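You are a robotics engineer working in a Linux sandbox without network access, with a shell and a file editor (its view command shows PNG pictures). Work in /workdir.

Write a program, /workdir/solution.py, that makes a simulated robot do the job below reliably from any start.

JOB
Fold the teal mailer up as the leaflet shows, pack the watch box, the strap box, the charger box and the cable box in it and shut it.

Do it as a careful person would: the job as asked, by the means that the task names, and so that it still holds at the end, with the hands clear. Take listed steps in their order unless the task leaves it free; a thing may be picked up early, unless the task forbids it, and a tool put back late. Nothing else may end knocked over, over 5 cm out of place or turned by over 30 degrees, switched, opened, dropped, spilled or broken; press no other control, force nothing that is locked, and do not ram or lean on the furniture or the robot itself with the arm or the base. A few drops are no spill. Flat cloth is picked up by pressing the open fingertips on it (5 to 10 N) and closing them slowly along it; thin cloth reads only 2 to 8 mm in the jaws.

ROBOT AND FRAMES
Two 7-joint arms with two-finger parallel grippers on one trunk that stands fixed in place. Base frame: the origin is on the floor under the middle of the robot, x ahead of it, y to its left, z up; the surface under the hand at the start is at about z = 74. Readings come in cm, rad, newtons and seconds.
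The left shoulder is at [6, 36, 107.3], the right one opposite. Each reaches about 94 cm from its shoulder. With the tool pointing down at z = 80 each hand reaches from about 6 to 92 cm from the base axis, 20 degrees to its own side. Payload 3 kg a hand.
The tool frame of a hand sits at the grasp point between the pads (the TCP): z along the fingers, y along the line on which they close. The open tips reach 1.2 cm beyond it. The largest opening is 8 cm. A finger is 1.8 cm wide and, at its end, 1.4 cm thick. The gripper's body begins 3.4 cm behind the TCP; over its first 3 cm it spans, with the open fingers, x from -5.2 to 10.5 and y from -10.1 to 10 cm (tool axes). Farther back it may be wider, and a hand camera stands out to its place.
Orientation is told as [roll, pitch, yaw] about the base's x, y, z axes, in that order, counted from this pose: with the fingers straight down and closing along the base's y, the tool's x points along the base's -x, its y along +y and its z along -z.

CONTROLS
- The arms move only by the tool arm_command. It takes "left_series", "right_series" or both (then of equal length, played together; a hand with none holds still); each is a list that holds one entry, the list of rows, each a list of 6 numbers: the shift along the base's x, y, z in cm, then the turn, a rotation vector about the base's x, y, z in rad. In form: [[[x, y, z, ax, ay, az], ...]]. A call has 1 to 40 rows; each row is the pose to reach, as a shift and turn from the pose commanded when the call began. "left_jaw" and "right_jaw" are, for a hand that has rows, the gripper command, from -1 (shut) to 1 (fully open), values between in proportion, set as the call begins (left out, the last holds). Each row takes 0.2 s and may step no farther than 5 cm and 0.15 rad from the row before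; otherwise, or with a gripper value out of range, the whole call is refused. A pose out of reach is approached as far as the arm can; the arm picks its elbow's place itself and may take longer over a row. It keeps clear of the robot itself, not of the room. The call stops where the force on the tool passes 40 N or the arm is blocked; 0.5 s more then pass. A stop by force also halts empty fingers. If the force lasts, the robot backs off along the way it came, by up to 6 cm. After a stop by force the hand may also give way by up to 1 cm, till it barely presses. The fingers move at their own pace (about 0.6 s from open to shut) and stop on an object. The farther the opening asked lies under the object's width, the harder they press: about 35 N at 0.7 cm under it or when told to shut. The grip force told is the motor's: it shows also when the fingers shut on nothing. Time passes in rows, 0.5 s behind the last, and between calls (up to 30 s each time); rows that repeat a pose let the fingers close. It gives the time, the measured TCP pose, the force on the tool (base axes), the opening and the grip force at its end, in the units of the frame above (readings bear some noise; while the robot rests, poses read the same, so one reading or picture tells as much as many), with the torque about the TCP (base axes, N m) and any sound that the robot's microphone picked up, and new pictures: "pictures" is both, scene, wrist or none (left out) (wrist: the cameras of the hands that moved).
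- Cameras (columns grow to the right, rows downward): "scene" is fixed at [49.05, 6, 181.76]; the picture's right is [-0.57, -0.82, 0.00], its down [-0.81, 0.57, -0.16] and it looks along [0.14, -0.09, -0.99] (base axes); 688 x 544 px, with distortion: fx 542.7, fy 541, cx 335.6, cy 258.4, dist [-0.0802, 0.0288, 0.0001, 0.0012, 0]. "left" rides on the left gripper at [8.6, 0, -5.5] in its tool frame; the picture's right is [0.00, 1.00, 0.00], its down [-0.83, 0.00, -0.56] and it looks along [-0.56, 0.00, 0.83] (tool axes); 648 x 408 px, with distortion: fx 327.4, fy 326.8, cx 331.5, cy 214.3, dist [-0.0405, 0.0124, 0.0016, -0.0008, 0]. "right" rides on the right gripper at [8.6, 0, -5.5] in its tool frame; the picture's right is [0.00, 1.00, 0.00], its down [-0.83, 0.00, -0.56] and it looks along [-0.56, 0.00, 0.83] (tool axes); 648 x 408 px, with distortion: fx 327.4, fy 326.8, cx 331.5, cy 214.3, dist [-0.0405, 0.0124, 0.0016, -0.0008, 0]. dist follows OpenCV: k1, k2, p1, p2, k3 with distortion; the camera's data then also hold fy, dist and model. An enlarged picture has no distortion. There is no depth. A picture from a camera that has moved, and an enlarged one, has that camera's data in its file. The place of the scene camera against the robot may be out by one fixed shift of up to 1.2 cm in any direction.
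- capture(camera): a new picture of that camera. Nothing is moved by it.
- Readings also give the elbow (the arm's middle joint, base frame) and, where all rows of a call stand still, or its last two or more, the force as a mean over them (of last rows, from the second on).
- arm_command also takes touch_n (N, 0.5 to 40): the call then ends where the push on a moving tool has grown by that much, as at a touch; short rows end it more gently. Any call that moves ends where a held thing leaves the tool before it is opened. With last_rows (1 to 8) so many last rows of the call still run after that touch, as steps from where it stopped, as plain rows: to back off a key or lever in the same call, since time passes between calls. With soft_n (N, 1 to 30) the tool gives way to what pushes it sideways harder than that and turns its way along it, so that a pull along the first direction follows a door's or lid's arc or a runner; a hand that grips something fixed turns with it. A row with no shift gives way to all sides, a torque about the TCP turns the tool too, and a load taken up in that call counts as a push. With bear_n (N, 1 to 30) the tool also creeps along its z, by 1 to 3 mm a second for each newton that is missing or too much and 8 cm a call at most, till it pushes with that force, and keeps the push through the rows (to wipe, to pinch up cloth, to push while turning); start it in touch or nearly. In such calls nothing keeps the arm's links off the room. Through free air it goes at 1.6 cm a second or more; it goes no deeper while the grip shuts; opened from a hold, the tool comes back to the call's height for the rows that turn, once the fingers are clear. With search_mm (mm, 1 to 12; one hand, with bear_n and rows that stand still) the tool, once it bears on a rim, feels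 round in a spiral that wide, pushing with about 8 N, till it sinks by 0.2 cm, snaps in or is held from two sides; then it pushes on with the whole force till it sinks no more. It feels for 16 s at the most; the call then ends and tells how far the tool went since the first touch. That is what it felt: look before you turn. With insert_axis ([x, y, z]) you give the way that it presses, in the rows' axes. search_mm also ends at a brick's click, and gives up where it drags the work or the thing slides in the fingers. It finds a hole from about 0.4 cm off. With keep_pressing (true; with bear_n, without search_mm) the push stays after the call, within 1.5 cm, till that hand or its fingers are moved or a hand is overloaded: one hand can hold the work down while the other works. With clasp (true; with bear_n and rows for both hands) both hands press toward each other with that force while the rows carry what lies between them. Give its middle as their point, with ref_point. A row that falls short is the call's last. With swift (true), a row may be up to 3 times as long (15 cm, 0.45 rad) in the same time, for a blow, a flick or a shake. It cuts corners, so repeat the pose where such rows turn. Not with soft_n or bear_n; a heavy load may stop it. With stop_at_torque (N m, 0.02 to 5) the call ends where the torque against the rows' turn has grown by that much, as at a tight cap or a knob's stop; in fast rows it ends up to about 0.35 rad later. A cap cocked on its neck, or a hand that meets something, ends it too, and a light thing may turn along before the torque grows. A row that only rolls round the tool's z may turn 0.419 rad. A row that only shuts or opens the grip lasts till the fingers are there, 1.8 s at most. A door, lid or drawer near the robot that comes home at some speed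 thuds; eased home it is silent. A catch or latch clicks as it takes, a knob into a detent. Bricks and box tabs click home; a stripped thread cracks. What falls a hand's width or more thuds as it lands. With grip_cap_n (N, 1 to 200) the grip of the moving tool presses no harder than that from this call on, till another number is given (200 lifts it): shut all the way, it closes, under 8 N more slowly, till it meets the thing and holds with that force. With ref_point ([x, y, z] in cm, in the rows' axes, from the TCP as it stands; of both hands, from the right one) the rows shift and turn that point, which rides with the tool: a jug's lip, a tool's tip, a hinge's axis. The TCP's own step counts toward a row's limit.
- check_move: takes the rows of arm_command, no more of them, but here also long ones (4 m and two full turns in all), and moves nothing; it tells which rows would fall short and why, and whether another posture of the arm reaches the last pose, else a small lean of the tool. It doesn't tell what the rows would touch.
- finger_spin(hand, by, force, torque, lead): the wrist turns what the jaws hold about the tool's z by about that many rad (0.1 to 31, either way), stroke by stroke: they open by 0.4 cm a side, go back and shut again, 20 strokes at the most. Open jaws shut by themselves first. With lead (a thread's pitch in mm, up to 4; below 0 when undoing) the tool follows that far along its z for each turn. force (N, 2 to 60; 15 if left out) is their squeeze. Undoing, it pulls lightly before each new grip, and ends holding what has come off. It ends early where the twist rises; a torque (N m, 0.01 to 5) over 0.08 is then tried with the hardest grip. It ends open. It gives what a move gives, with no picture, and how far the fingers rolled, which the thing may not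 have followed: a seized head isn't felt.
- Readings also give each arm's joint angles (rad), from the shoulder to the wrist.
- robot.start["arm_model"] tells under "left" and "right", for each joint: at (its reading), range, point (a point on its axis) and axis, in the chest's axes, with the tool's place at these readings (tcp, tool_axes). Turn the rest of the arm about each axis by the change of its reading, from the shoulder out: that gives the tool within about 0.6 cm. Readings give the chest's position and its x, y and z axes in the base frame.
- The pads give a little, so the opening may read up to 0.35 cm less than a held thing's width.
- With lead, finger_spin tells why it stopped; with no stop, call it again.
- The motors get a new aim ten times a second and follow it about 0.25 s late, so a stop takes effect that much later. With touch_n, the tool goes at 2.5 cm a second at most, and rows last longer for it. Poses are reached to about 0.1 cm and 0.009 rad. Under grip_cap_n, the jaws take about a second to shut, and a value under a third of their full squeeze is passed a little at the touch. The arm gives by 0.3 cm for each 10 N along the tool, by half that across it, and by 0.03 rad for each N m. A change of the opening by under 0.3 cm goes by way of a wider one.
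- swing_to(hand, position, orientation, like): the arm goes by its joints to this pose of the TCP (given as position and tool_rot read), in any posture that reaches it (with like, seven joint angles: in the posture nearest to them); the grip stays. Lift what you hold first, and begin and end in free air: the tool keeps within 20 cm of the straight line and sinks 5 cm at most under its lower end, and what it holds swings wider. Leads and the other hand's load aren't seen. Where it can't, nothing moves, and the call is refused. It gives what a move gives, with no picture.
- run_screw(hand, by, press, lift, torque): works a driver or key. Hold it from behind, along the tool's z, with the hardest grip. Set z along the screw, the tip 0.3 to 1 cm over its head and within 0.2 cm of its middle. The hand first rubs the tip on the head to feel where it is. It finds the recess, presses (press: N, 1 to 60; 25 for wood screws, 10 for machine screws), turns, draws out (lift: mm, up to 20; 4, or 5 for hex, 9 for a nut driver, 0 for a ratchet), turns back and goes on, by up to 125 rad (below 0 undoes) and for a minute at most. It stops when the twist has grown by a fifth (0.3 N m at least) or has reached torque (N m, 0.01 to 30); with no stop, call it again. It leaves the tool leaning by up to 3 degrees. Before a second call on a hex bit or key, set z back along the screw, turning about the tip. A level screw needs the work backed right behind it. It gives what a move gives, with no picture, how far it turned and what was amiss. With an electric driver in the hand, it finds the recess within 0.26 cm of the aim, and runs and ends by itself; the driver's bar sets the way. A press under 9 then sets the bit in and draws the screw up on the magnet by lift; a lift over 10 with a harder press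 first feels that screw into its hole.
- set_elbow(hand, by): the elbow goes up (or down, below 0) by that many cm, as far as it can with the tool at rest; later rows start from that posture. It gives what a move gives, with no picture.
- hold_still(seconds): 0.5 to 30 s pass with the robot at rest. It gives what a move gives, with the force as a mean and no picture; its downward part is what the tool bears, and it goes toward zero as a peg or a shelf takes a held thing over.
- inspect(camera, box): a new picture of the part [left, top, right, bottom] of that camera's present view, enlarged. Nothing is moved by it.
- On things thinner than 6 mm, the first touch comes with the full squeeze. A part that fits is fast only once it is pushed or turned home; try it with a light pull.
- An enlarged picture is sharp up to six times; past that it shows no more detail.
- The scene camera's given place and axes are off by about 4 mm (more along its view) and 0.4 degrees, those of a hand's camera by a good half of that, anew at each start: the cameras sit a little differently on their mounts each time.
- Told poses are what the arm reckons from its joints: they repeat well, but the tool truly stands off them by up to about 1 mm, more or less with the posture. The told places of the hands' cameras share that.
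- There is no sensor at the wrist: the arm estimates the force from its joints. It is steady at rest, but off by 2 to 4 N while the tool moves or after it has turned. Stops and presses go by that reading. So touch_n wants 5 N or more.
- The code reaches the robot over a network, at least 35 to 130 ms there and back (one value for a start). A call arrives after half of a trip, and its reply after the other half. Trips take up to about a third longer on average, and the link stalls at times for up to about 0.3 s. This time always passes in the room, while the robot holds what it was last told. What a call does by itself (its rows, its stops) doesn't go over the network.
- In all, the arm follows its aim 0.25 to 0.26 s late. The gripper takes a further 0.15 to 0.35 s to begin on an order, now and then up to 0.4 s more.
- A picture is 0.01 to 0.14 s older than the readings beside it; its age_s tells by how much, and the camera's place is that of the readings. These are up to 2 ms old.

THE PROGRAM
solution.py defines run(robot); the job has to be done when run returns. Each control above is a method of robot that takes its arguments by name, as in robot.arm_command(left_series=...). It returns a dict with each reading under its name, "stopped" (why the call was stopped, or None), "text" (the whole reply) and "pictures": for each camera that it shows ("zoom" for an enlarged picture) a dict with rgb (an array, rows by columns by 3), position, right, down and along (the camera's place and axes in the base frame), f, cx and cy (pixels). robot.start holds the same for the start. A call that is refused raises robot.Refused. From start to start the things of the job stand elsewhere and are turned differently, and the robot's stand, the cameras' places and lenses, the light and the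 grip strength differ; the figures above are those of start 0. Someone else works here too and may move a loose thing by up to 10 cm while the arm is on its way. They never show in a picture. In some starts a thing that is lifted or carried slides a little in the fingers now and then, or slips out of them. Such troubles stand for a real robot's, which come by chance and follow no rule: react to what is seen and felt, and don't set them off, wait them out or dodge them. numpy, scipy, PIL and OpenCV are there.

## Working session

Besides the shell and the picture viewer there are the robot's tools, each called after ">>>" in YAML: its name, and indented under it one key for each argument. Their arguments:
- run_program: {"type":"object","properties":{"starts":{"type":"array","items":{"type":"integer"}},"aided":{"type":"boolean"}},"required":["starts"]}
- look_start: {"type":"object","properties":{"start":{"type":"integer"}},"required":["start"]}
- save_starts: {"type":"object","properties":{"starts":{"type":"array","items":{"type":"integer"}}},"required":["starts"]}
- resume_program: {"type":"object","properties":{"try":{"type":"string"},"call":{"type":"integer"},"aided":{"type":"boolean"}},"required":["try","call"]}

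Start 0 reads:
time: 0.0
left_position: [62.99, 26.51, 97.34]
left_tool_rot: [0.002, 0.0, 0.002]
left_force: [0.0, 0.0, 0.0]
left_wrist_torque: [0.0, 0.0, 0.0]
left_width: 7.99
left_gripper_force: 0.1
left_joint angles: [0.11, 0.202, 0.058, 2.073, -0.016, 0.867, 0.178]
left_elbow: [20.29, 34.0, 136.6]
right_position: [49.56, -25.49, 97.92]
right_tool_rot: [0.0, 0.0, -0.002]
right_force: [0.0, 0.0, 0.0]
right_wrist_torque: [0.0, 0.0, 0.0]
right_width: 7.99
right_gripper_force: 0.1
right_joint angles: [0.141, -0.166, 0.096, 2.519, 0.023, 0.789, 0.22]
right_elbow: [8.7, -34.81, 139.81]
chest position: [-0.01, 0.02, 107.31]
chest axes: [[1.0, 0.0, 0.0], [0.0, 1.0, 0.0], [0.0, 0.0, 1.0]]
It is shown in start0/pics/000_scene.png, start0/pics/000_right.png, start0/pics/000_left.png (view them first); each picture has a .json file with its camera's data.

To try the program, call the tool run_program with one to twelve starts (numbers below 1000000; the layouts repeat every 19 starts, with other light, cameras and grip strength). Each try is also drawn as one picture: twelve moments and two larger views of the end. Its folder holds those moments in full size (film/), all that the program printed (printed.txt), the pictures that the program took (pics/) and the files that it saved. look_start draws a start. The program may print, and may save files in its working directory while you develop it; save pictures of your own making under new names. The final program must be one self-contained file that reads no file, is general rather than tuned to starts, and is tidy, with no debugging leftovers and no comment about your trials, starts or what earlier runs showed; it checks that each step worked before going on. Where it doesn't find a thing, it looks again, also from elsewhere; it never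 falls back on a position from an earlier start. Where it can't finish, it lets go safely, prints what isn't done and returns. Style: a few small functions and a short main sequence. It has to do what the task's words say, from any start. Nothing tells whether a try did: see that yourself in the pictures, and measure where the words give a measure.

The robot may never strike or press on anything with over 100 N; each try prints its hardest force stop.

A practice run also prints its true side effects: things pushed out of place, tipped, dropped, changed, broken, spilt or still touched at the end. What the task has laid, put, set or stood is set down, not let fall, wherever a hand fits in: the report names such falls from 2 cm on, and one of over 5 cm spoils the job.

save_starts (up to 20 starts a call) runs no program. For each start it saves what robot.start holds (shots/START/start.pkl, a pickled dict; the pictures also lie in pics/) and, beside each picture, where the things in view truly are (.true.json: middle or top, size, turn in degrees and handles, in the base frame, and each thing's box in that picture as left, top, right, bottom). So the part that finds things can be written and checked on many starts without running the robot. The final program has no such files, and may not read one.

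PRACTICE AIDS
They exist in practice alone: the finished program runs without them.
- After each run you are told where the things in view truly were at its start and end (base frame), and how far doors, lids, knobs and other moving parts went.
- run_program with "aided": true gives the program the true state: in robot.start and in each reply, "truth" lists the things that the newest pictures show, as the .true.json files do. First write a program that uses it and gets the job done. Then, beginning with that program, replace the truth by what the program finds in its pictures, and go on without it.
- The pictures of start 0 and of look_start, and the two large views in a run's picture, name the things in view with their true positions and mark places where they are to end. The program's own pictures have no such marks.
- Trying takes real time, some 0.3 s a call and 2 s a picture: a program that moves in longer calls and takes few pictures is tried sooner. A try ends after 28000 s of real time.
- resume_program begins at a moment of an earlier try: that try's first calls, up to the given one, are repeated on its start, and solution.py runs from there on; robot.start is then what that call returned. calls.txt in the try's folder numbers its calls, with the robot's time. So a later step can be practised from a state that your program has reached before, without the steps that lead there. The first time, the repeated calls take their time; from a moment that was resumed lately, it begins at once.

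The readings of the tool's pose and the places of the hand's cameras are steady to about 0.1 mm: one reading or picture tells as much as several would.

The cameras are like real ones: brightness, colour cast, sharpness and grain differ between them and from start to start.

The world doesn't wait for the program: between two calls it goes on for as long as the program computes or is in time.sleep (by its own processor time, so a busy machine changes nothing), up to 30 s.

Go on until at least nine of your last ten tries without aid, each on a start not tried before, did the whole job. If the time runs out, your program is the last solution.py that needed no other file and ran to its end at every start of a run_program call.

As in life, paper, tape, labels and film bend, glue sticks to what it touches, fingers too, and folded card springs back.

```bash
cd /workdir; ls -laR . | head -50; for f in start0/pics/*.json; do echo $f; cat $f; echo; done
```

```text
.:
total 16
drwxr-xr-x  4 agent agent 4096 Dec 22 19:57 .
drwxr-xr-x 22 root  root  4096 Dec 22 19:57 ..
drwxr-xr-x  2 agent agent 4096 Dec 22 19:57 pics
drwxr-xr-x  3 agent agent 4096 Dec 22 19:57 start0

./pics:
total 8
drwxr-xr-x 2 agent agent 4096 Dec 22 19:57 .
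drwxr-xr-x 4 agent agent 4096 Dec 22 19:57 ..

./start0:
total 12
drwxr-xr-x 3 agent agent 4096 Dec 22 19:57 .
drwxr-xr-x 4 agent agent 4096 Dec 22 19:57 ..
drwxr-xr-x 2 agent agent 4096 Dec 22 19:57 pics

./start0/pics:
total 1252
drwxr-xr-x 2 agent agent   4096 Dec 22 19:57 .
drwxr-xr-x 3 agent agent   4096 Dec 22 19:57 ..
-rw-r--r-- 1 agent agent    269 Jan  1  1970 000_left.json
-rw-r--r-- 1 agent agent 317677 Jan  1  1970 000_left.png
-rw-r--r-- 1 agent agent    273 Jan  1  1970 000_right.json
-rw-r--r-- 1 agent agent 340343 Jan  1  1970 000_right.png
-rw-r--r-- 1 agent agent    272 Jan  1  1970 000_scene.json
-rw-r--r-- 1 agent agent 597739 Jan  1  1970 000_scene.png
start0/pics/000_left.json
{"position": [54.48, 26.38, 102.81], "right": [-0.0014, 1.0, 0.0014], "down": [0.828, 0.0005, 0.5607], "along": [0.5607, 0.002, -0.828], "f": 327.4, "cx": 331.5, "cy": 214.3, "fy": 326.8, "dist": [-0.0405, 0.0124, 0.0016, -0.0008, 0], "model": "radial", "age_s": 0.121}
start0/pics/000_right.json
{"position": [40.92, -25.41, 103.42], "right": [0.0007, 1.0, 0.0007], "down": [0.8274, -0.0009, 0.5617], "along": [0.5617, 0.0002, -0.8274], "f": 327.4, "cx": 331.5, "cy": 214.3, "fy": 326.8, "dist": [-0.0405, 0.0124, 0.0016, -0.0008, 0], "model": "radial", "age_s": 0.129}
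start0/pics/000_scene.json
{"position": [49.05, 6.0, 181.76], "right": [-0.5736, -0.8191, 0.0], "down": [-0.8079, 0.5658, -0.1648], "along": [0.135, -0.0945, -0.9863], "f": 542.7, "cx": 335.6, "cy": 258.4, "fy": 541.0, "dist": [-0.0802, 0.0288, 0.0001, 0.0012, 0], "model": "radial", "age_s": 0.101}
```

View /workdir/start0/pics/000_scene.png

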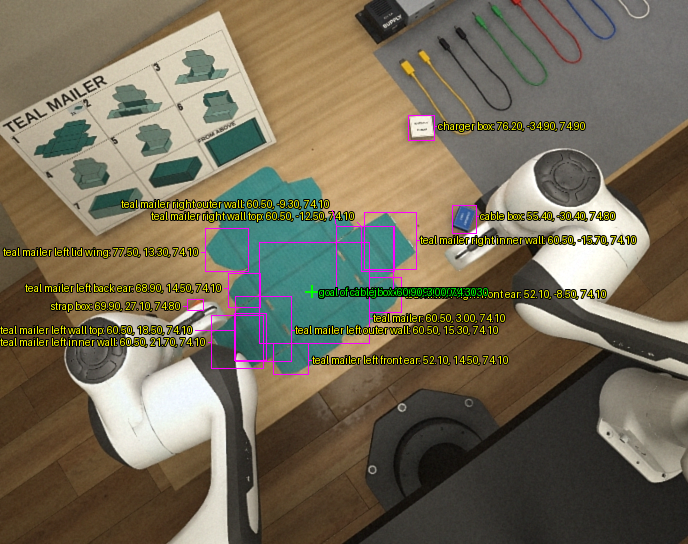

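View /workdir/start0/pics/000_left.png

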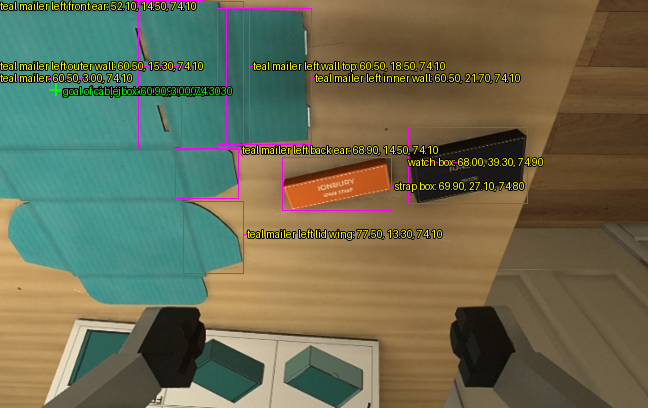

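View /workdir/start0/pics/000_right.png

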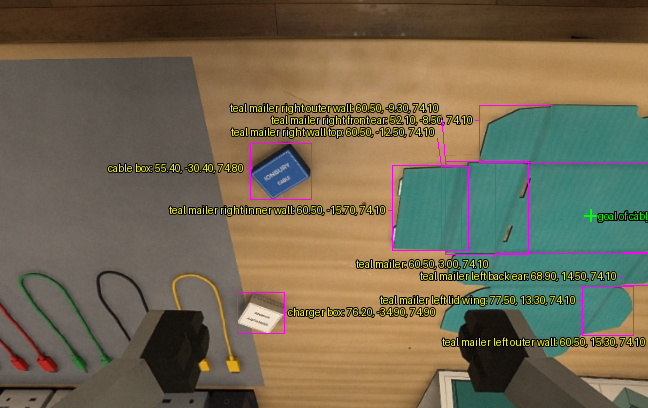

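>>> save_starts:
  starts: [0,1,2,3,4,5,6,7,8,9,10,11,12,13,14,15,16,17,18]

```text
shots/0: start.pkl, pics/000_scene.true.json, pics/000_right.true.json, pics/000_left.true.json
shots/1: start.pkl, pics/000_scene.true.json, pics/000_right.true.json, pics/000_left.true.json
shots/2: start.pkl, pics/000_scene.true.json, pics/000_right.true.json, pics/000_left.true.json
shots/3: start.pkl, pics/000_scene.true.json, pics/000_right.true.json, pics/000_left.true.json
shots/4: start.pkl, pics/000_scene.true.json, pics/000_right.true.json, pics/000_left.true.json
shots/5: start.pkl, pics/000_scene.true.json, pics/000_right.true.json, pics/000_left.true.json
shots/6: start.pkl, pics/000_scene.true.json, pics/000_right.true.json, pics/000_left.true.json
shots/7: start.pkl, pics/000_scene.true.json, pics/000_right.true.json, pics/000_left.true.json
shots/8: start.pkl, pics/000_scene.true.json, pics/000_right.true.json, pics/000_left.true.json
shots/9: start.pkl, pics/000_scene.true.json, pics/000_right.true.json, pics/000_left.true.json
shots/10: start.pkl, pics/000_scene.true.json, pics/000_right.true.json, pics/000_left.true.json
shots/11: start.pkl, pics/000_scene.true.json, pics/000_right.true.json, pics/000_left.true.json
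shots/12: start.pkl, pics/000_scene.true.json, pics/000_right.true.json, pics/000_left.true.json
shots/13: start.pkl, pics/000_scene.true.json, pics/000_right.true.json, pics/000_left.true.json
shots/14: start.pkl, pics/000_scene.true.json, pics/000_right.true.json, pics/000_left.true.json
shots/15: start.pkl, pics/000_scene.true.json, pics/000_right.true.json, pics/000_left.true.json
shots/16: start.pkl, pics/000_scene.true.json, pics/000_right.true.json, pics/000_left.true.json
shots/17: start.pkl, pics/000_scene.true.json, pics/000_right.true.json, pics/000_left.true.json
shots/18: start.pkl, pics/000_scene.true.json, pics/000_right.true.json, pics/000_left.true.json
```

```bash
cd /workdir; nproc; free -g; python3 -c "import sys,numpy,scipy,cv2,PIL;print(sys.version,numpy.__version__,scipy.__version__,cv2.__version__,PIL.__version__)"; pip list 2>/dev/null | head -50
```

```text
2
               total        used        free      shared  buff/cache   available
Mem:               3           0           3           0           0           3
Swap:              0           0           0
3.13.15 (main, Aug  5 2026, 12:25:43) [GCC 15.3.0] 2.3.5 1.16.1 4.12.0 12.3.0
```

```bash
cd /workdir; ls shots/0 shots/0/pics; cat shots/0/pics/000_scene.true.json; echo; python3 -c "
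import pickle
s=pickle.load(open('shots/0/start.pkl','rb'))
for k,v in s.items():
    if k=='pictures':
        for c,p in v.items(): print(c,{a:(b.shape if hasattr(b,'shape') and a=='rgb' else b) for a,b in p.items()})
    else: print(k,':',v)
"
```

```text
shots/0:
pics
start.pkl

shots/0/pics:
000_left.json
000_left.png
000_left.true.json
000_right.json
000_right.png
000_right.true.json
000_scene.json
000_scene.png
000_scene.true.json
{"time_s": 0.0, "things": [{"name": "teal mailer", "centre": [60.5, 3.0, 74.1], "size": [18.6, 11.3, 0.3], "yaw": -90.0, "tilt": 0, "foot_top_z": [74.0, 74.3], "box": [259, 242, 369, 343]}, {"name": "watch box", "centre": [68.0, 39.3, 74.9], "size": [10.0, 4.8, 1.8], "yaw": 104.0, "tilt": 0, "foot_top_z": [74.0, 75.8]}, {"name": "teal mailer inside", "top": [60.9, 3.0, 74.3], "size": [14.2, 8.6], "yaw": -90.0}, {"name": "strap box", "centre": [69.9, 27.1, 74.8], "size": [10.0, 2.8, 1.6], "yaw": 104.0, "tilt": 0, "foot_top_z": [74.0, 75.6], "box": [187, 299, 203, 310]}, {"name": "charger box", "centre": [76.2, -34.9, 74.9], "size": [4.6, 4.6, 1.8], "yaw": -120.0, "tilt": 0, "foot_top_z": [74.0, 75.8], "box": [408, 115, 434, 140]}, {"name": "cable box", "centre": [55.4, -30.4, 74.8], "size": [4.6, 3.4, 1.6], "yaw": 123.0, "tilt": 0, "foot_top_z": [74.0, 75.6], "box": [452, 205, 476, 233]}, {"name": "teal mailer left inner wall", "centre": [60.5, 21.7, 74.1], "handles": [[60.5, 23.7, 74.1]], "moves": "turns", "axis": [1.0, 0.0, 0.0], "pivot": [60.5, 18.8, 74.1], "now": 0.0, "shut_open": [90.0, 0.0], "box": [211, 315, 263, 368]}, {"name": "teal mailer left wall top", "centre": [60.5, 18.5, 74.1], "moves": "turns", "axis": [1.0, 0.0, 0.0], "pivot": [60.5, 18.1, 74.1], "now": 0.0, "shut_open": [90.0, 0.0], "box": [234, 313, 266, 360]}, {"name":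 "teal mailer left outer wall", "centre": [60.5, 15.3, 74.1], "moves": "turns", "axis": [1.0, 0.0, 0.0], "pivot": [60.5, 12.3, 74.1], "now": -0.0, "shut_open": [90.0, 0.0], "box": [235, 296, 291, 361]}, {"name": "teal mailer left back ear", "centre": [68.9, 14.5, 74.1], "handles": [[68.5, 16.4, 74.1]], "moves": "turns", "axis": [1.0, 0.0, 0.0], "pivot": [69.1, 12.0, 74.1], "now": 0.0, "shut_open": [90.0, 0.0], "box": [228, 273, 260, 307]}, {"name": "teal mailer right inner wall", "centre": [60.5, -15.7, 74.1], "handles": [[60.5, -17.7, 74.1]], "moves": "turns", "axis": [-1.0, 0.0, 0.0], "pivot": [60.5, -12.8, 74.1], "now": 0.0, "shut_open": [90.0, 0.0], "box": [364, 212, 416, 269]}, {"name": "teal mailer left front ear", "centre": [52.1, 14.5, 74.1], "handles": [[52.5, 16.4, 74.1]], "moves": "turns", "axis": [1.0, 0.0, 0.0], "pivot": [51.9, 12.0, 74.1], "now": -0.0, "shut_open": [90.0, 0.0], "box": [273, 343, 308, 374]}, {"name": "teal mailer right wall top", "centre": [60.5, -12.5, 74.1], "moves": "turns", "axis": [-1.0, 0.0, 0.0], "pivot": [60.5, -12.1, 74.1], "now": 0.0, "shut_open": [90.0, 0.0], "box": [361, 226, 394, 271]}, {"name": "teal mailer right front ear", "centre": [52.1, -8.5, 74.1], "handles": [[52.5, -10.4, 74.1]], "moves": "turns", "axis": [-1.0, 0.0, 0.0], "pivot": [51.9, -6.0, 74.1], "now": -0.0, "shut_open": [90.0, 0.0], "box": [369, 277, 401, 312]}, {"name": "teal mailer left lid wing", "centre": [77.5, 13.3, 74.1], "handles": [[78.7, 15.3, 74.1]], "moves": "turns", "axis": [1.0, 0.0, 0.0], "pivot": [77.3, 11.2, 74.1], "now": 0.0, "shut_open": [90.0, 0.0], "box": [205, 228, 248, 271]}, {"name": "teal mailer right outer wall", "centre": [60.5, -9.3, 74.1], "moves": "turns", "axis": [-1.0, 0.0, 0.0], "pivot": [60.5, -6.3, 74.1], "now": -0.0, "shut_open":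 [90.0, 0.0], "box": [336, 226, 393, 289]}]}
stopped : None
text : time: 0.0
left_position: [62.99, 26.51, 97.34]
left_tool_rot: [0.002, 0.0, 0.002]
left_force: [0.0, 0.0, 0.0]
left_wrist_torque: [0.0, 0.0, 0.0]
left_width: 7.99
left_gripper_force: 0.1
left_joint angles: [0.11, 0.202, 0.058, 2.073, -0.016, 0.867, 0.178]
left_elbow: [20.29, 34.0, 136.6]
right_position: [49.56, -25.49, 97.92]
right_tool_rot: [0.0, 0.0, -0.002]
right_force: [0.0, 0.0, 0.0]
right_wrist_torque: [0.0, 0.0, 0.0]
right_width: 7.99
right_gripper_force: 0.1
right_joint angles: [0.141, -0.166, 0.096, 2.519, 0.023, 0.789, 0.22]
right_elbow: [8.7, -34.81, 139.81]
chest position: [-0.01, 0.02, 107.31]
chest axes: [[1.0, 0.0, 0.0], [0.0, 1.0, 0.0], [0.0, 0.0, 1.0]]
time : 0.0
left_position : [62.99, 26.51, 97.34]
left_tool_rot : [0.002, 0.0, 0.002]
left_force : [0.0, 0.0, 0.0]
left_wrist_torque : [0.0, 0.0, 0.0]
left_width : 7.99
left_gripper_force : 0.1
left_joint angles : [0.11, 0.202, 0.058, 2.073, -0.016, 0.867, 0.178]
left_elbow : [20.29, 34.0, 136.6]
right_position : [49.56, -25.49, 97.92]
right_tool_rot : [0.0, 0.0, -0.002]
right_force : [0.0, 0.0, 0.0]
right_wrist_torque : [0.0, 0.0, 0.0]
right_width : 7.99
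right_gripper_force : 0.1
right_joint angles : [0.141, -0.166, 0.096, 2.519, 0.023, 0.789, 0.22]
right_elbow : [8.7, -34.81, 139.81]
chest position : [-0.01, 0.02, 107.31]
chest axes : [[1.0, 0.0, 0.0], [0.0, 1.0, 0.0], [0.0, 0.0, 1.0]]
scene {'position': array([ 49.05,   6.  , 181.76]), 'right': array([-0.5736, -0.8191,  0.    ]), 'down': array([-0.8079,  0.5658, -0.1648]), 'along': array([ 0.135 , -0.0945, -0.9863]), 'f': 542.7, 'cx': 335.6, 'cy': 258.4, 'fy': 541.0, 'dist': array([-0.0802,  0.0288,  0.0001,  0.0012,  0.    ]), 'model': 'radial', 'age_s': 0.101, 'rgb': (544, 688, 3)}
right {'position': array([ 40.92, -25.41, 103.42]), 'right': array([7.e-04, 1.e+00, 7.e-04]), 'down': array([ 0.8274, -0.0009,  0.5617]), 'along': array([ 5.617e-01,  2.000e-04, -8.274e-01]), 'f': 327.4, 'cx': 331.5, 'cy': 214.3, 'fy': 326.8, 'dist': array([-0.0405,  0.0124,  0.0016, -0.0008,  0.    ]), 'model': 'radial', 'age_s': 0.129, 'rgb': (408, 648, 3)}
left {'position': array([ 54.48,  26.38, 102.81]), 'right': array([-0.0014,  1.    ,  0.0014]), 'down': array([8.280e-01, 5.000e-04, 5.607e-01]), 'along': array([ 0.5607,  0.002 , -0.828 ]), 'f': 327.4, 'cx': 331.5, 'cy': 214.3, 'fy': 326.8, 'dist': array([-0.0405,  0.0124,  0.0016, -0.0008,  0.    ]), 'model': 'radial', 'age_s': 0.121, 'rgb': (408, 648, 3)}
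arm_model : {'left': {'at': [0.10961, 0.20159, 0.0576, 2.07363, -0.01623, 0.86778, 0.17767], 'range': [[-2.86234, 2.86234], [-1.72788, 1.72788], [-2.86234, 2.86234], [0.10472, 3.03687], [-2.86234, 2.86234], [-0.57596, 3.12414], [-3.64774, 2.07694]], 'point': [[6.0, 36.0, 0.0], [6.0, 36.0, 0.0], [12.29, 35.31, 30.96], [20.26, 33.95, 29.31], [54.36, 28.02, 10.74], [54.36, 28.02, 10.74], [63.01, 26.49, 0.03]], 'axis': [[0.0, 0.0, -1.0], [0.1093, 0.994, 0.0], [-0.1991, 0.0219, -0.9797], [0.1652, 0.9862, -0.0115], [-0.7505, 0.1333, 0.6473], [0.1757, 0.9845, 0.0009], [0.0009, -0.0011, 1.0]], 'slides': [False, False, False, False, False, False, False], 'tcp': [63.0, 26.5, -9.97], 'tool_axes': [[-1.0, -0.001, 0.0009], [-0.001, 1.0, 0.0011], [-0.0009, 0.0011, -1.0]]}, 'right': {'at': [0.14067, -0.16616, 0.09634, 2.51799, 0.02286, 0.78871, 0.22061], 'range': [[-2.86234, 2.86234], [-1.72788, 1.72788], [-2.86234, 2.86234], [0.10472, 3.03687], [-2.86234, 2.86234], [-0.57596, 3.12414], [-3.64774, 2.07694]], 'point': [[6.0, -36.0, 0.0], [6.0, -36.0, 0.0], [0.83, -36.73, 31.17], [8.73, -34.81, 32.52], [40.96, -27.42, 11.32], [40.96, -27.42, 11.32], [49.55, -25.5, 0.62]], 'axis': [[0.0, 0.0, 1.0], [-0.1402, 0.9901, 0.0], [-0.1637, -0.0232, 0.9862], [-0.2335, 0.9722, -0.0159], [0.6926, 0.1548, -0.7046], [-0.2178, 0.976, 0.0003], [0.0002, 0.0004, -1.0]], 'slides': [False, False, False, False, False, False, False], 'tcp': [49.55, -25.49, -9.38], 'tool_axes': [[-1.0, 0.0011, -0.0002], [0.0011, 1.0, 0.0004], [0.0002, 0.0004, -1.0]]}}
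```

```bash
cd /workdir; python3 -c "
import json,pickle
import numpy as np
for s in range(19):
    th={}
    for c in ['scene','left','right']:
        for t in json.load(open(f'shots/{s}/pics/000_{c}.true.json'))['things']:
            th.setdefault(t['name'],t)
    st=pickle.load(open(f'shots/{s}/start.pkl','rb'))
    print(s,'L',st['left_position'],'R',st['right_position'],'cam',st['scene']['position'],st['scene']['f'],'chest',st['chest position'], st['arm_model']['left']['point'][0])
    for n,t in th.items():
        if 'moves' not in t: print('    ',n,t.get('centre',t.get('top')),t.get('size'),t.get('yaw'))
"
python3 -c "
import json
th={}
for c in ['scene','left','right']:
    for t in json.load(open(f'/workdir/shots/0/pics/000_{c}.true.json'))['things']:
        th.setdefault(t['name'],t)
for n,t in th.items(): print(t)
"
```

```text
{'name': 'teal mailer', 'centre': [60.5, 3.0, 74.1], 'size': [18.6, 11.3, 0.3], 'yaw': -90.0, 'tilt': 0, 'foot_top_z': [74.0, 74.3], 'box': [259, 242, 369, 343]}
{'name': 'watch box', 'centre': [68.0, 39.3, 74.9], 'size': [10.0, 4.8, 1.8], 'yaw': 104.0, 'tilt': 0, 'foot_top_z': [74.0, 75.8]}
{'name': 'teal mailer inside', 'top': [60.9, 3.0, 74.3], 'size': [14.2, 8.6], 'yaw': -90.0}
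{'name': 'strap box', 'centre': [69.9, 27.1, 74.8], 'size': [10.0, 2.8, 1.6], 'yaw': 104.0, 'tilt': 0, 'foot_top_z': [74.0, 75.6], 'box': [187, 299, 203, 310]}
{'name': 'charger box', 'centre': [76.2, -34.9, 74.9], 'size': [4.6, 4.6, 1.8], 'yaw': -120.0, 'tilt': 0, 'foot_top_z': [74.0, 75.8], 'box': [408, 115, 434, 140]}
{'name': 'cable box', 'centre': [55.4, -30.4, 74.8], 'size': [4.6, 3.4, 1.6], 'yaw': 123.0, 'tilt': 0, 'foot_top_z': [74.0, 75.6], 'box': [452, 205, 476, 233]}
{'name': 'teal mailer left inner wall', 'centre': [60.5, 21.7, 74.1], 'handles': [[60.5, 23.7, 74.1]], 'moves': 'turns', 'axis': [1.0, 0.0, 0.0], 'pivot': [60.5, 18.8, 74.1], 'now': 0.0, 'shut_open': [90.0, 0.0], 'box': [211, 315, 263, 368]}
{'name': 'teal mailer left wall top', 'centre': [60.5, 18.5, 74.1], 'moves': 'turns', 'axis': [1.0, 0.0, 0.0], 'pivot': [60.5, 18.1, 74.1], 'now': 0.0, 'shut_open': [90.0, 0.0], 'box': [234, 313, 266, 360]}
{'name': 'teal mailer left outer wall', 'centre': [60.5, 15.3, 74.1], 'moves': 'turns', 'axis': [1.0, 0.0, 0.0], 'pivot': [60.5, 12.3, 74.1], 'now': -0.0, 'shut_open': [90.0, 0.0], 'box': [235, 296, 291, 361]}
{'name': 'teal mailer left back ear', 'centre': [68.9, 14.5, 74.1], 'handles': [[68.5, 16.4, 74.1]], 'moves': 'turns', 'axis': [1.0, 0.0, 0.0], 'pivot': [69.1, 12.0, 74.1], 'now': 0.0, 'shut_open': [90.0, 0.0], 'box': [228, 273, 260, 307]}
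{'name': 'teal mailer right inner wall', 'centre': [60.5, -15.7, 74.1], 'handles': [[60.5, -17.7, 74.1]], 'moves': 'turns', 'axis': [-1.0, 0.0, 0.0], 'pivot': [60.5, -12.8, 74.1], 'now': 0.0, 'shut_open': [90.0, 0.0], 'box': [364, 212, 416, 269]}
{'name': 'teal mailer left front ear', 'centre': [52.1, 14.5, 74.1], 'handles': [[52.5, 16.4, 74.1]], 'moves': 'turns', 'axis': [1.0, 0.0, 0.0], 'pivot': [51.9, 12.0, 74.1], 'now': -0.0, 'shut_open': [90.0, 0.0], 'box': [273, 343, 308, 374]}
{'name': 'teal mailer right wall top', 'centre': [60.5, -12.5, 74.1], 'moves': 'turns', 'axis': [-1.0, 0.0, 0.0], 'pivot': [60.5, -12.1, 74.1], 'now': 0.0, 'shut_open': [90.0, 0.0], 'box': [361, 226, 394, 271]}
{'name': 'teal mailer right front ear', 'centre': [52.1, -8.5, 74.1], 'handles': [[52.5, -10.4, 74.1]], 'moves': 'turns', 'axis': [-1.0, 0.0, 0.0], 'pivot': [51.9, -6.0, 74.1], 'now': -0.0, 'shut_open': [90.0, 0.0], 'box': [369, 277, 401, 312]}
{'name': 'teal mailer left lid wing', 'centre': [77.5, 13.3, 74.1], 'handles': [[78.7, 15.3, 74.1]], 'moves': 'turns', 'axis': [1.0, 0.0, 0.0], 'pivot': [77.3, 11.2, 74.1], 'now': 0.0, 'shut_open': [90.0, 0.0], 'box': [205, 228, 248, 271]}
{'name': 'teal mailer right outer wall', 'centre': [60.5, -9.3, 74.1], 'moves': 'turns', 'axis': [-1.0, 0.0, 0.0], 'pivot': [60.5, -6.3, 74.1], 'now': -0.0, 'shut_open': [90.0, 0.0], 'box': [336, 226, 393, 289]}Traceback (most recent call last):
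  File "<string>", line 10, in <module>
    print(s,'L',st['left_position'],'R',st['right_position'],'cam',st['scene']['position'],st['scene']['f'],'chest',st['chest position'], st['arm_model']['left']['point'][0])
                                                                   ~~^^^^^^^^^
KeyError: 'scene'
```

```bash
cd /workdir; mkdir -p view; python3 -c "
import cv2,numpy as np
ims=[cv2.imread(f'shots/{s}/pics/000_scene.png') for s in range(19)]
print([i.shape for i in ims])
ims=[cv2.resize(i,(688,544)) for i in ims]
for k in range(4):
    g=ims[k*6:k*6+6]
    while len(g)<6: g.append(np.zeros_like(ims[0]))
    cv2.imwrite(f'view/scenes{k}.png',np.vstack([np.hstack(g[:3]),np.hstack(g[3:])]))
"
```

```text
[(544, 688, 3), (544, 688, 3), (544, 688, 3), (544, 688, 3), (544, 688, 3), (544, 688, 3), (544, 688, 3), (544, 688, 3), (544, 688, 3), (544, 688, 3), (544, 688, 3), (544, 688, 3), (544, 688, 3), (544, 688, 3), (544, 688, 3), (544, 688, 3), (544, 688, 3), (544, 688, 3), (544, 688, 3)]
```

```bash
cd /workdir; python3 -c "
import json,pickle
import numpy as np
for s in range(19):
    th={}
    for c in ['scene','left','right']:
        for t in json.load(open(f'shots/{s}/pics/000_{c}.true.json'))['things']:
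            th.setdefault(t['name'],t)
    st=pickle.load(open(f'shots/{s}/start.pkl','rb'))
    print(s,'L',st['left_position'],'R',st['right_position'],'cam',st['pictures']['scene']['position'],st['pictures']['scene']['f'],'chest',st['chest position'], st['arm_model']['left']['point'][0])
    for n,t in th.items():
        if 'moves' not in t: print('    ',n,t.get('centre',t.get('top')),t.get('size'),t.get('yaw'))
"
```

```text
0 L [62.99, 26.51, 97.34] R [49.56, -25.49, 97.92] cam [ 49.05   6.   181.76] 542.7 chest [-0.01, 0.02, 107.31] [6.0, 36.0, 0.0]
     teal mailer [60.5, 3.0, 74.1] [18.6, 11.3, 0.3] -90.0
     watch box [68.0, 39.3, 74.9] [10.0, 4.8, 1.8] 104.0
     teal mailer inside [60.9, 3.0, 74.3] [14.2, 8.6] -90.0
     strap box [69.9, 27.1, 74.8] [10.0, 2.8, 1.6] 104.0
     charger box [76.2, -34.9, 74.9] [4.6, 4.6, 1.8] -120.0
     cable box [55.4, -30.4, 74.8] [4.6, 3.4, 1.6] 123.0
1 L [50.87, 17.1, 103.95] R [52.52, -37.6, 102.58] cam [ 29.85  27.87 210.6 ] 696.4 chest [-0.01, 0.02, 107.29] [6.0, 36.0, 0.0]
     teal mailer [75.4, -15.6, 74.1] [18.6, 11.3, 0.3] 114.0
     watch box [53.4, 26.1, 74.9] [10.0, 4.8, 1.8] 36.0
     teal mailer inside [75.1, -15.8, 74.3] [14.2, 8.6] 114.0
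     strap box [79.3, 29.6, 74.8] [10.0, 2.8, 1.6] -173.0
     charger box [64.2, -39.6, 74.9] [4.6, 4.6, 1.8] -154.0
     cable box [50.4, -33.1, 74.8] [4.6, 3.4, 1.6] -70.0
     yellow lead [77.7, -53.2, 74.2] None None
2 L [50.45, 24.56, 103.24] R [55.78, -20.32, 100.99] cam [ 32.25   9.36 181.36] 696.4 chest [0.0, -0.02, 107.3] [6.0, 36.0, 0.0]
     teal mailer [67.7, 0.0, 74.1] [18.6, 11.3, 0.3] 30.0
     watch box [70.4, 37.8, 74.9] [10.0, 4.8, 1.8] 101.0
     teal mailer inside [67.5, 0.3, 74.3] [14.2, 8.6] 30.0
     strap box [50.2, 34.4, 74.8] [10.0, 2.8, 1.6] -108.0
     charger box [80.3, -34.1, 74.9] [4.6, 4.6, 1.8] 20.0
     cable box [67.7, -18.0, 74.8] [4.6, 3.4, 1.6] -72.0
3 L [60.15, 20.44, 108.14] R [54.94, -24.14, 106.18] cam [ 46.38  -3.31 174.54] 600.9 chest [0.0, 0.01, 107.31] [6.0, 36.0, 0.0]
     teal mailer [74.1, -6.5, 74.1] [18.6, 11.3, 0.3] 100.0
     watch box [60.7, 25.6, 74.9] [10.0, 4.8, 1.8] 70.0
     teal mailer inside [73.7, -6.6, 74.3] [14.2, 8.6] 100.0
     strap box [70.0, 31.3, 74.8] [10.0, 2.8, 1.6] -112.0
     charger box [75.8, -33.7, 74.9] [4.6, 4.6, 1.8] 24.0
     cable box [84.1, -39.1, 74.8] [4.6, 3.4, 1.6] 142.0
4 L [61.04, 29.03, 98.98] R [56.37, -17.35, 102.15] cam [ 54.12  13.27 178.69] 602.2 chest [0.01, -0.03, 107.3] [6.0, 36.0, 0.0]
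     teal mailer [72.3, 1.0, 74.1] [18.6, 11.3, 0.3] 67.0
     watch box [61.9, 28.8, 74.9] [10.0, 4.8, 1.8] 24.0
     teal mailer inside [72.0, 1.1, 74.3] [14.2, 8.6] 67.0
     strap box [74.7, 29.5, 74.8] [10.0, 2.8, 1.6] 74.0
     charger box [51.6, -25.5, 74.9] [4.6, 4.6, 1.8] -61.0
     cable box [67.2, -30.9, 74.8] [4.6, 3.4, 1.6] 176.0
5 L [47.78, 28.03, 107.83] R [54.76, -18.86, 98.96] cam [ 60.61  62.61 148.5 ] 511.2 chest [0.01, -0.01, 107.29] [6.0, 36.0, 0.0]
     teal mailer [66.8, 10.4, 74.1] [18.6, 11.3, 0.3] 179.0
     watch box [63.0, 30.3, 74.9] [10.0, 4.8, 1.8] 7.0
     teal mailer inside [66.8, 10.0, 74.3] [14.2, 8.6] 179.0
     strap box [75.4, 29.3, 74.8] [10.0, 2.8, 1.6] -129.0
     charger box [74.2, -23.8, 74.9] [4.6, 4.6, 1.8] -136.0
     cable box [64.0, -34.7, 74.8] [4.6, 3.4, 1.6] -154.0
6 L [53.85, 24.53, 108.07] R [63.12, -23.65, 102.35] cam [ 33.12 -14.28 172.94] 610.4 chest [0.01, -0.0, 107.29] [6.0, 36.0, 0.0]
     teal mailer [60.0, -4.8, 74.1] [18.6, 11.3, 0.3] -81.0
     watch box [57.2, 33.4, 74.9] [10.0, 4.8, 1.8] 44.0
     teal mailer inside [60.4, -4.8, 74.3] [14.2, 8.6] -81.0
     strap box [66.6, 28.2, 74.8] [10.0, 2.8, 1.6] 101.0
     charger box [79.8, -29.8, 74.9] [4.6, 4.6, 1.8] 109.0
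     cable box [71.8, -34.7, 74.8] [4.6, 3.4, 1.6] -91.0
7 L [56.3, 27.68, 101.9] R [58.96, -21.18, 104.36] cam [ 36.94 -16.08 172.37] 545.6 chest [0.01, 0.01, 107.28] [6.0, 36.0, 0.0]
     teal mailer [60.5, -2.0, 74.1] [18.6, 11.3, 0.3] -90.0
     watch box [71.3, 37.6, 74.9] [10.0, 4.8, 1.8] -13.0
     teal mailer inside [60.9, -2.0, 74.3] [14.2, 8.6] -90.0
     strap box [61.7, 29.5, 74.8] [10.0, 2.8, 1.6] -75.0
     charger box [54.2, -35.4, 74.9] [4.6, 4.6, 1.8] 171.0
     cable box [61.4, -28.6, 74.8] [4.6, 3.4, 1.6] 145.0
8 L [50.67, 21.01, 105.11] R [54.25, -14.27, 103.36] cam [ 49.21 -16.35 173.17] 521.2 chest [-0.01, 0.02, 107.29] [6.0, 36.0, 0.0]
     teal mailer [60.5, 3.0, 74.1] [18.6, 11.3, 0.3] -90.0
     watch box [56.1, 33.7, 74.9] [10.0, 4.8, 1.8] 141.0
     teal mailer inside [60.9, 3.0, 74.3] [14.2, 8.6] -90.0
     strap box [71.6, 31.5, 74.8] [10.0, 2.8, 1.6] 23.0
     charger box [58.0, -28.3, 74.9] [4.6, 4.6, 1.8] 108.0
     cable box [74.6, -17.4, 74.8] [4.6, 3.4, 1.6] -106.0
9 L [56.34, 30.69, 98.15] R [62.66, -23.38, 107.65] cam [ 56.84  17.61 176.94] 670.4 chest [-0.0, -0.0, 107.29] [6.0, 36.0, 0.0]
     teal mailer [74.4, 6.3, 74.1] [18.6, 11.3, 0.3] 91.0
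     watch box [56.8, 37.7, 74.9] [10.0, 4.8, 1.8] -68.0
     teal mailer inside [74.0, 6.3, 74.3] [14.2, 8.6] 91.0
     strap box [75.1, 35.1, 74.8] [10.0, 2.8, 1.6] -146.0
     charger box [83.9, -20.7, 74.9] [4.6, 4.6, 1.8] -105.0
     cable box [74.6, -24.4, 74.8] [4.6, 3.4, 1.6] -108.0
10 L [53.49, 24.63, 105.53] R [55.48, -15.59, 107.66] cam [ 38.18 -25.15 211.51] 696.4 chest [-0.0, -0.0, 107.3] [6.0, 36.0, 0.0]
     teal mailer [60.7, 5.1, 74.1] [18.6, 11.3, 0.3] -95.0
     watch box [78.6, 26.4, 74.9] [10.0, 4.8, 1.8] 131.0
     teal mailer inside [61.1, 5.1, 74.3] [14.2, 8.6] -95.0
     strap box [53.7, 38.2, 74.8] [10.0, 2.8, 1.6] -109.0
     charger box [50.7, -26.6, 74.9] [4.6, 4.6, 1.8] 164.0
     cable box [63.8, -27.5, 74.8] [4.6, 3.4, 1.6] -93.0
11 L [52.13, 16.5, 105.96] R [53.63, -24.45, 97.94] cam [ 50.63 -21.57 180.57] 377.4 chest [-0.01, -0.0, 107.29] [6.0, 36.0, 0.0]
     teal mailer [60.6, -3.8, 74.1] [18.6, 11.3, 0.3] -85.0
     watch box [49.1, 21.9, 74.9] [10.0, 4.8, 1.8] -119.0
     teal mailer inside [61.0, -3.7, 74.3] [14.2, 8.6] -85.0
     strap box [77.3, 16.3, 74.8] [10.0, 2.8, 1.6] -17.0
     charger box [60.9, -34.8, 74.9] [4.6, 4.6, 1.8] 137.0
     cable box [49.3, -33.8, 74.8] [4.6, 3.4, 1.6] -21.0
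12 L [65.94, 21.69, 102.01] R [52.39, -21.63, 104.85] cam [ 49.06 -21.15 177.83] 482.8 chest [-0.0, 0.0, 107.29] [6.0, 36.0, 0.0]
     teal mailer [55.6, -3.3, 74.1] [18.6, 11.3, 0.3] -68.0
     watch box [58.0, 34.9, 74.9] [10.0, 4.8, 1.8] -92.0
     teal mailer inside [56.0, -3.2, 74.3] [14.2, 8.6] -68.0
     strap box [71.5, 31.3, 74.8] [10.0, 2.8, 1.6] 140.0
     charger box [79.0, -22.2, 74.9] [4.6, 4.6, 1.8] 34.0
     cable box [62.6, -34.8, 74.8] [4.6, 3.4, 1.6] -3.0
13 L [52.25, 15.86, 104.98] R [51.28, -28.45, 105.11] cam [ 42.   -13.43 175.68] 564.1 chest [-0.0, -0.01, 107.29] [6.0, 36.0, 0.0]
     teal mailer [60.5, -2.0, 74.1] [18.6, 11.3, 0.3] -90.0
     watch box [64.2, 32.9, 74.9] [10.0, 4.8, 1.8] 147.0
     teal mailer inside [60.9, -2.0, 74.3] [14.2, 8.6] -90.0
     strap box [76.7, 32.1, 74.8] [10.0, 2.8, 1.6] 120.0
     charger box [56.8, -39.5, 74.9] [4.6, 4.6, 1.8] 136.0
     cable box [77.9, -34.1, 74.8] [4.6, 3.4, 1.6] -60.0
14 L [59.95, 24.66, 102.76] R [61.21, -15.37, 105.58] cam [ 53.02 -14.45 177.49] 649.4 chest [-0.01, -0.0, 107.28] [6.0, 36.0, 0.0]
     teal mailer [60.5, 3.0, 74.1] [18.6, 11.3, 0.3] -90.0
     watch box [67.1, 38.5, 74.9] [10.0, 4.8, 1.8] -37.0
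     teal mailer inside [60.9, 3.0, 74.3] [14.2, 8.6] -90.0
     strap box [76.8, 26.2, 74.8] [10.0, 2.8, 1.6] -136.0
     charger box [56.6, -24.1, 74.9] [4.6, 4.6, 1.8] -111.0
     cable box [78.9, -24.3, 74.8] [4.6, 3.4, 1.6] 160.0
15 L [42.84, 33.98, 97.3] R [65.54, -21.2, 100.38] cam [ 50.72   3.85 174.09] 576.4 chest [0.0, 0.0, 107.3] [6.0, 36.0, 0.0]
     teal mailer [60.6, 10.7, 74.1] [18.6, 11.3, 0.3] -86.0
     watch box [53.8, 40.2, 74.9] [10.0, 4.8, 1.8] -164.0
     teal mailer inside [61.0, 10.7, 74.3] [14.2, 8.6] -86.0
     strap box [72.4, 37.3, 74.8] [10.0, 2.8, 1.6] -116.0
     charger box [67.3, -16.9, 74.9] [4.6, 4.6, 1.8] 96.0
     cable box [79.6, -12.3, 74.8] [4.6, 3.4, 1.6] 35.0
     yellow lead [77.7, -38.2, 74.2] None None
16 L [64.26, 26.18, 97.54] R [51.66, -28.96, 103.32] cam [ 49.12  -5.37 179.95] 540.1 chest [0.01, -0.01, 107.3] [6.0, 36.0, 0.0]
     teal mailer [60.6, -7.8, 74.1] [18.6, 11.3, 0.3] -107.0
     watch box [60.3, 27.5, 74.9] [10.0, 4.8, 1.8] -46.0
     teal mailer inside [61.0, -7.9, 74.3] [14.2, 8.6] -107.0
     strap box [51.9, 32.4, 74.8] [10.0, 2.8, 1.6] 93.0
     charger box [52.5, -34.4, 74.9] [4.6, 4.6, 1.8] -54.0
     cable box [64.5, -34.2, 74.8] [4.6, 3.4, 1.6] 19.0
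17 L [44.0, 31.45, 103.94] R [53.28, -10.93, 105.68] cam [ 53.87  12.34 185.77] 518.5 chest [0.0, -0.01, 107.31] [6.0, 36.0, 0.0]
     teal mailer [72.0, 16.3, 74.1] [18.6, 11.3, 0.3] 94.0
     watch box [61.5, 36.1, 74.9] [10.0, 4.8, 1.8] -91.0
     teal mailer inside [71.6, 16.2, 74.3] [14.2, 8.6] 94.0
     strap box [50.3, 44.1, 74.8] [10.0, 2.8, 1.6] -104.0
     charger box [61.1, -7.8, 74.9] [4.6, 4.6, 1.8] -109.0
     cable box [80.1, -11.4, 74.8] [4.6, 3.4, 1.6] 123.0
18 L [52.98, 30.35, 106.96] R [53.0, -18.92, 99.71] cam [ 48.27 -15.98 172.98] 562.5 chest [-0.02, 0.01, 107.31] [6.0, 36.0, 0.0]
     teal mailer [60.6, 2.0, 74.1] [18.6, 11.3, 0.3] -95.0
     watch box [56.3, 32.6, 74.9] [10.0, 4.8, 1.8] -164.0
     teal mailer inside [61.0, 2.0, 74.3] [14.2, 8.6] -95.0
     strap box [71.3, 32.8, 74.8] [10.0, 2.8, 1.6] 56.0
     charger box [60.3, -32.6, 74.9] [4.6, 4.6, 1.8] 13.0
     cable box [75.2, -21.1, 74.8] [4.6, 3.4, 1.6] -90.0
```

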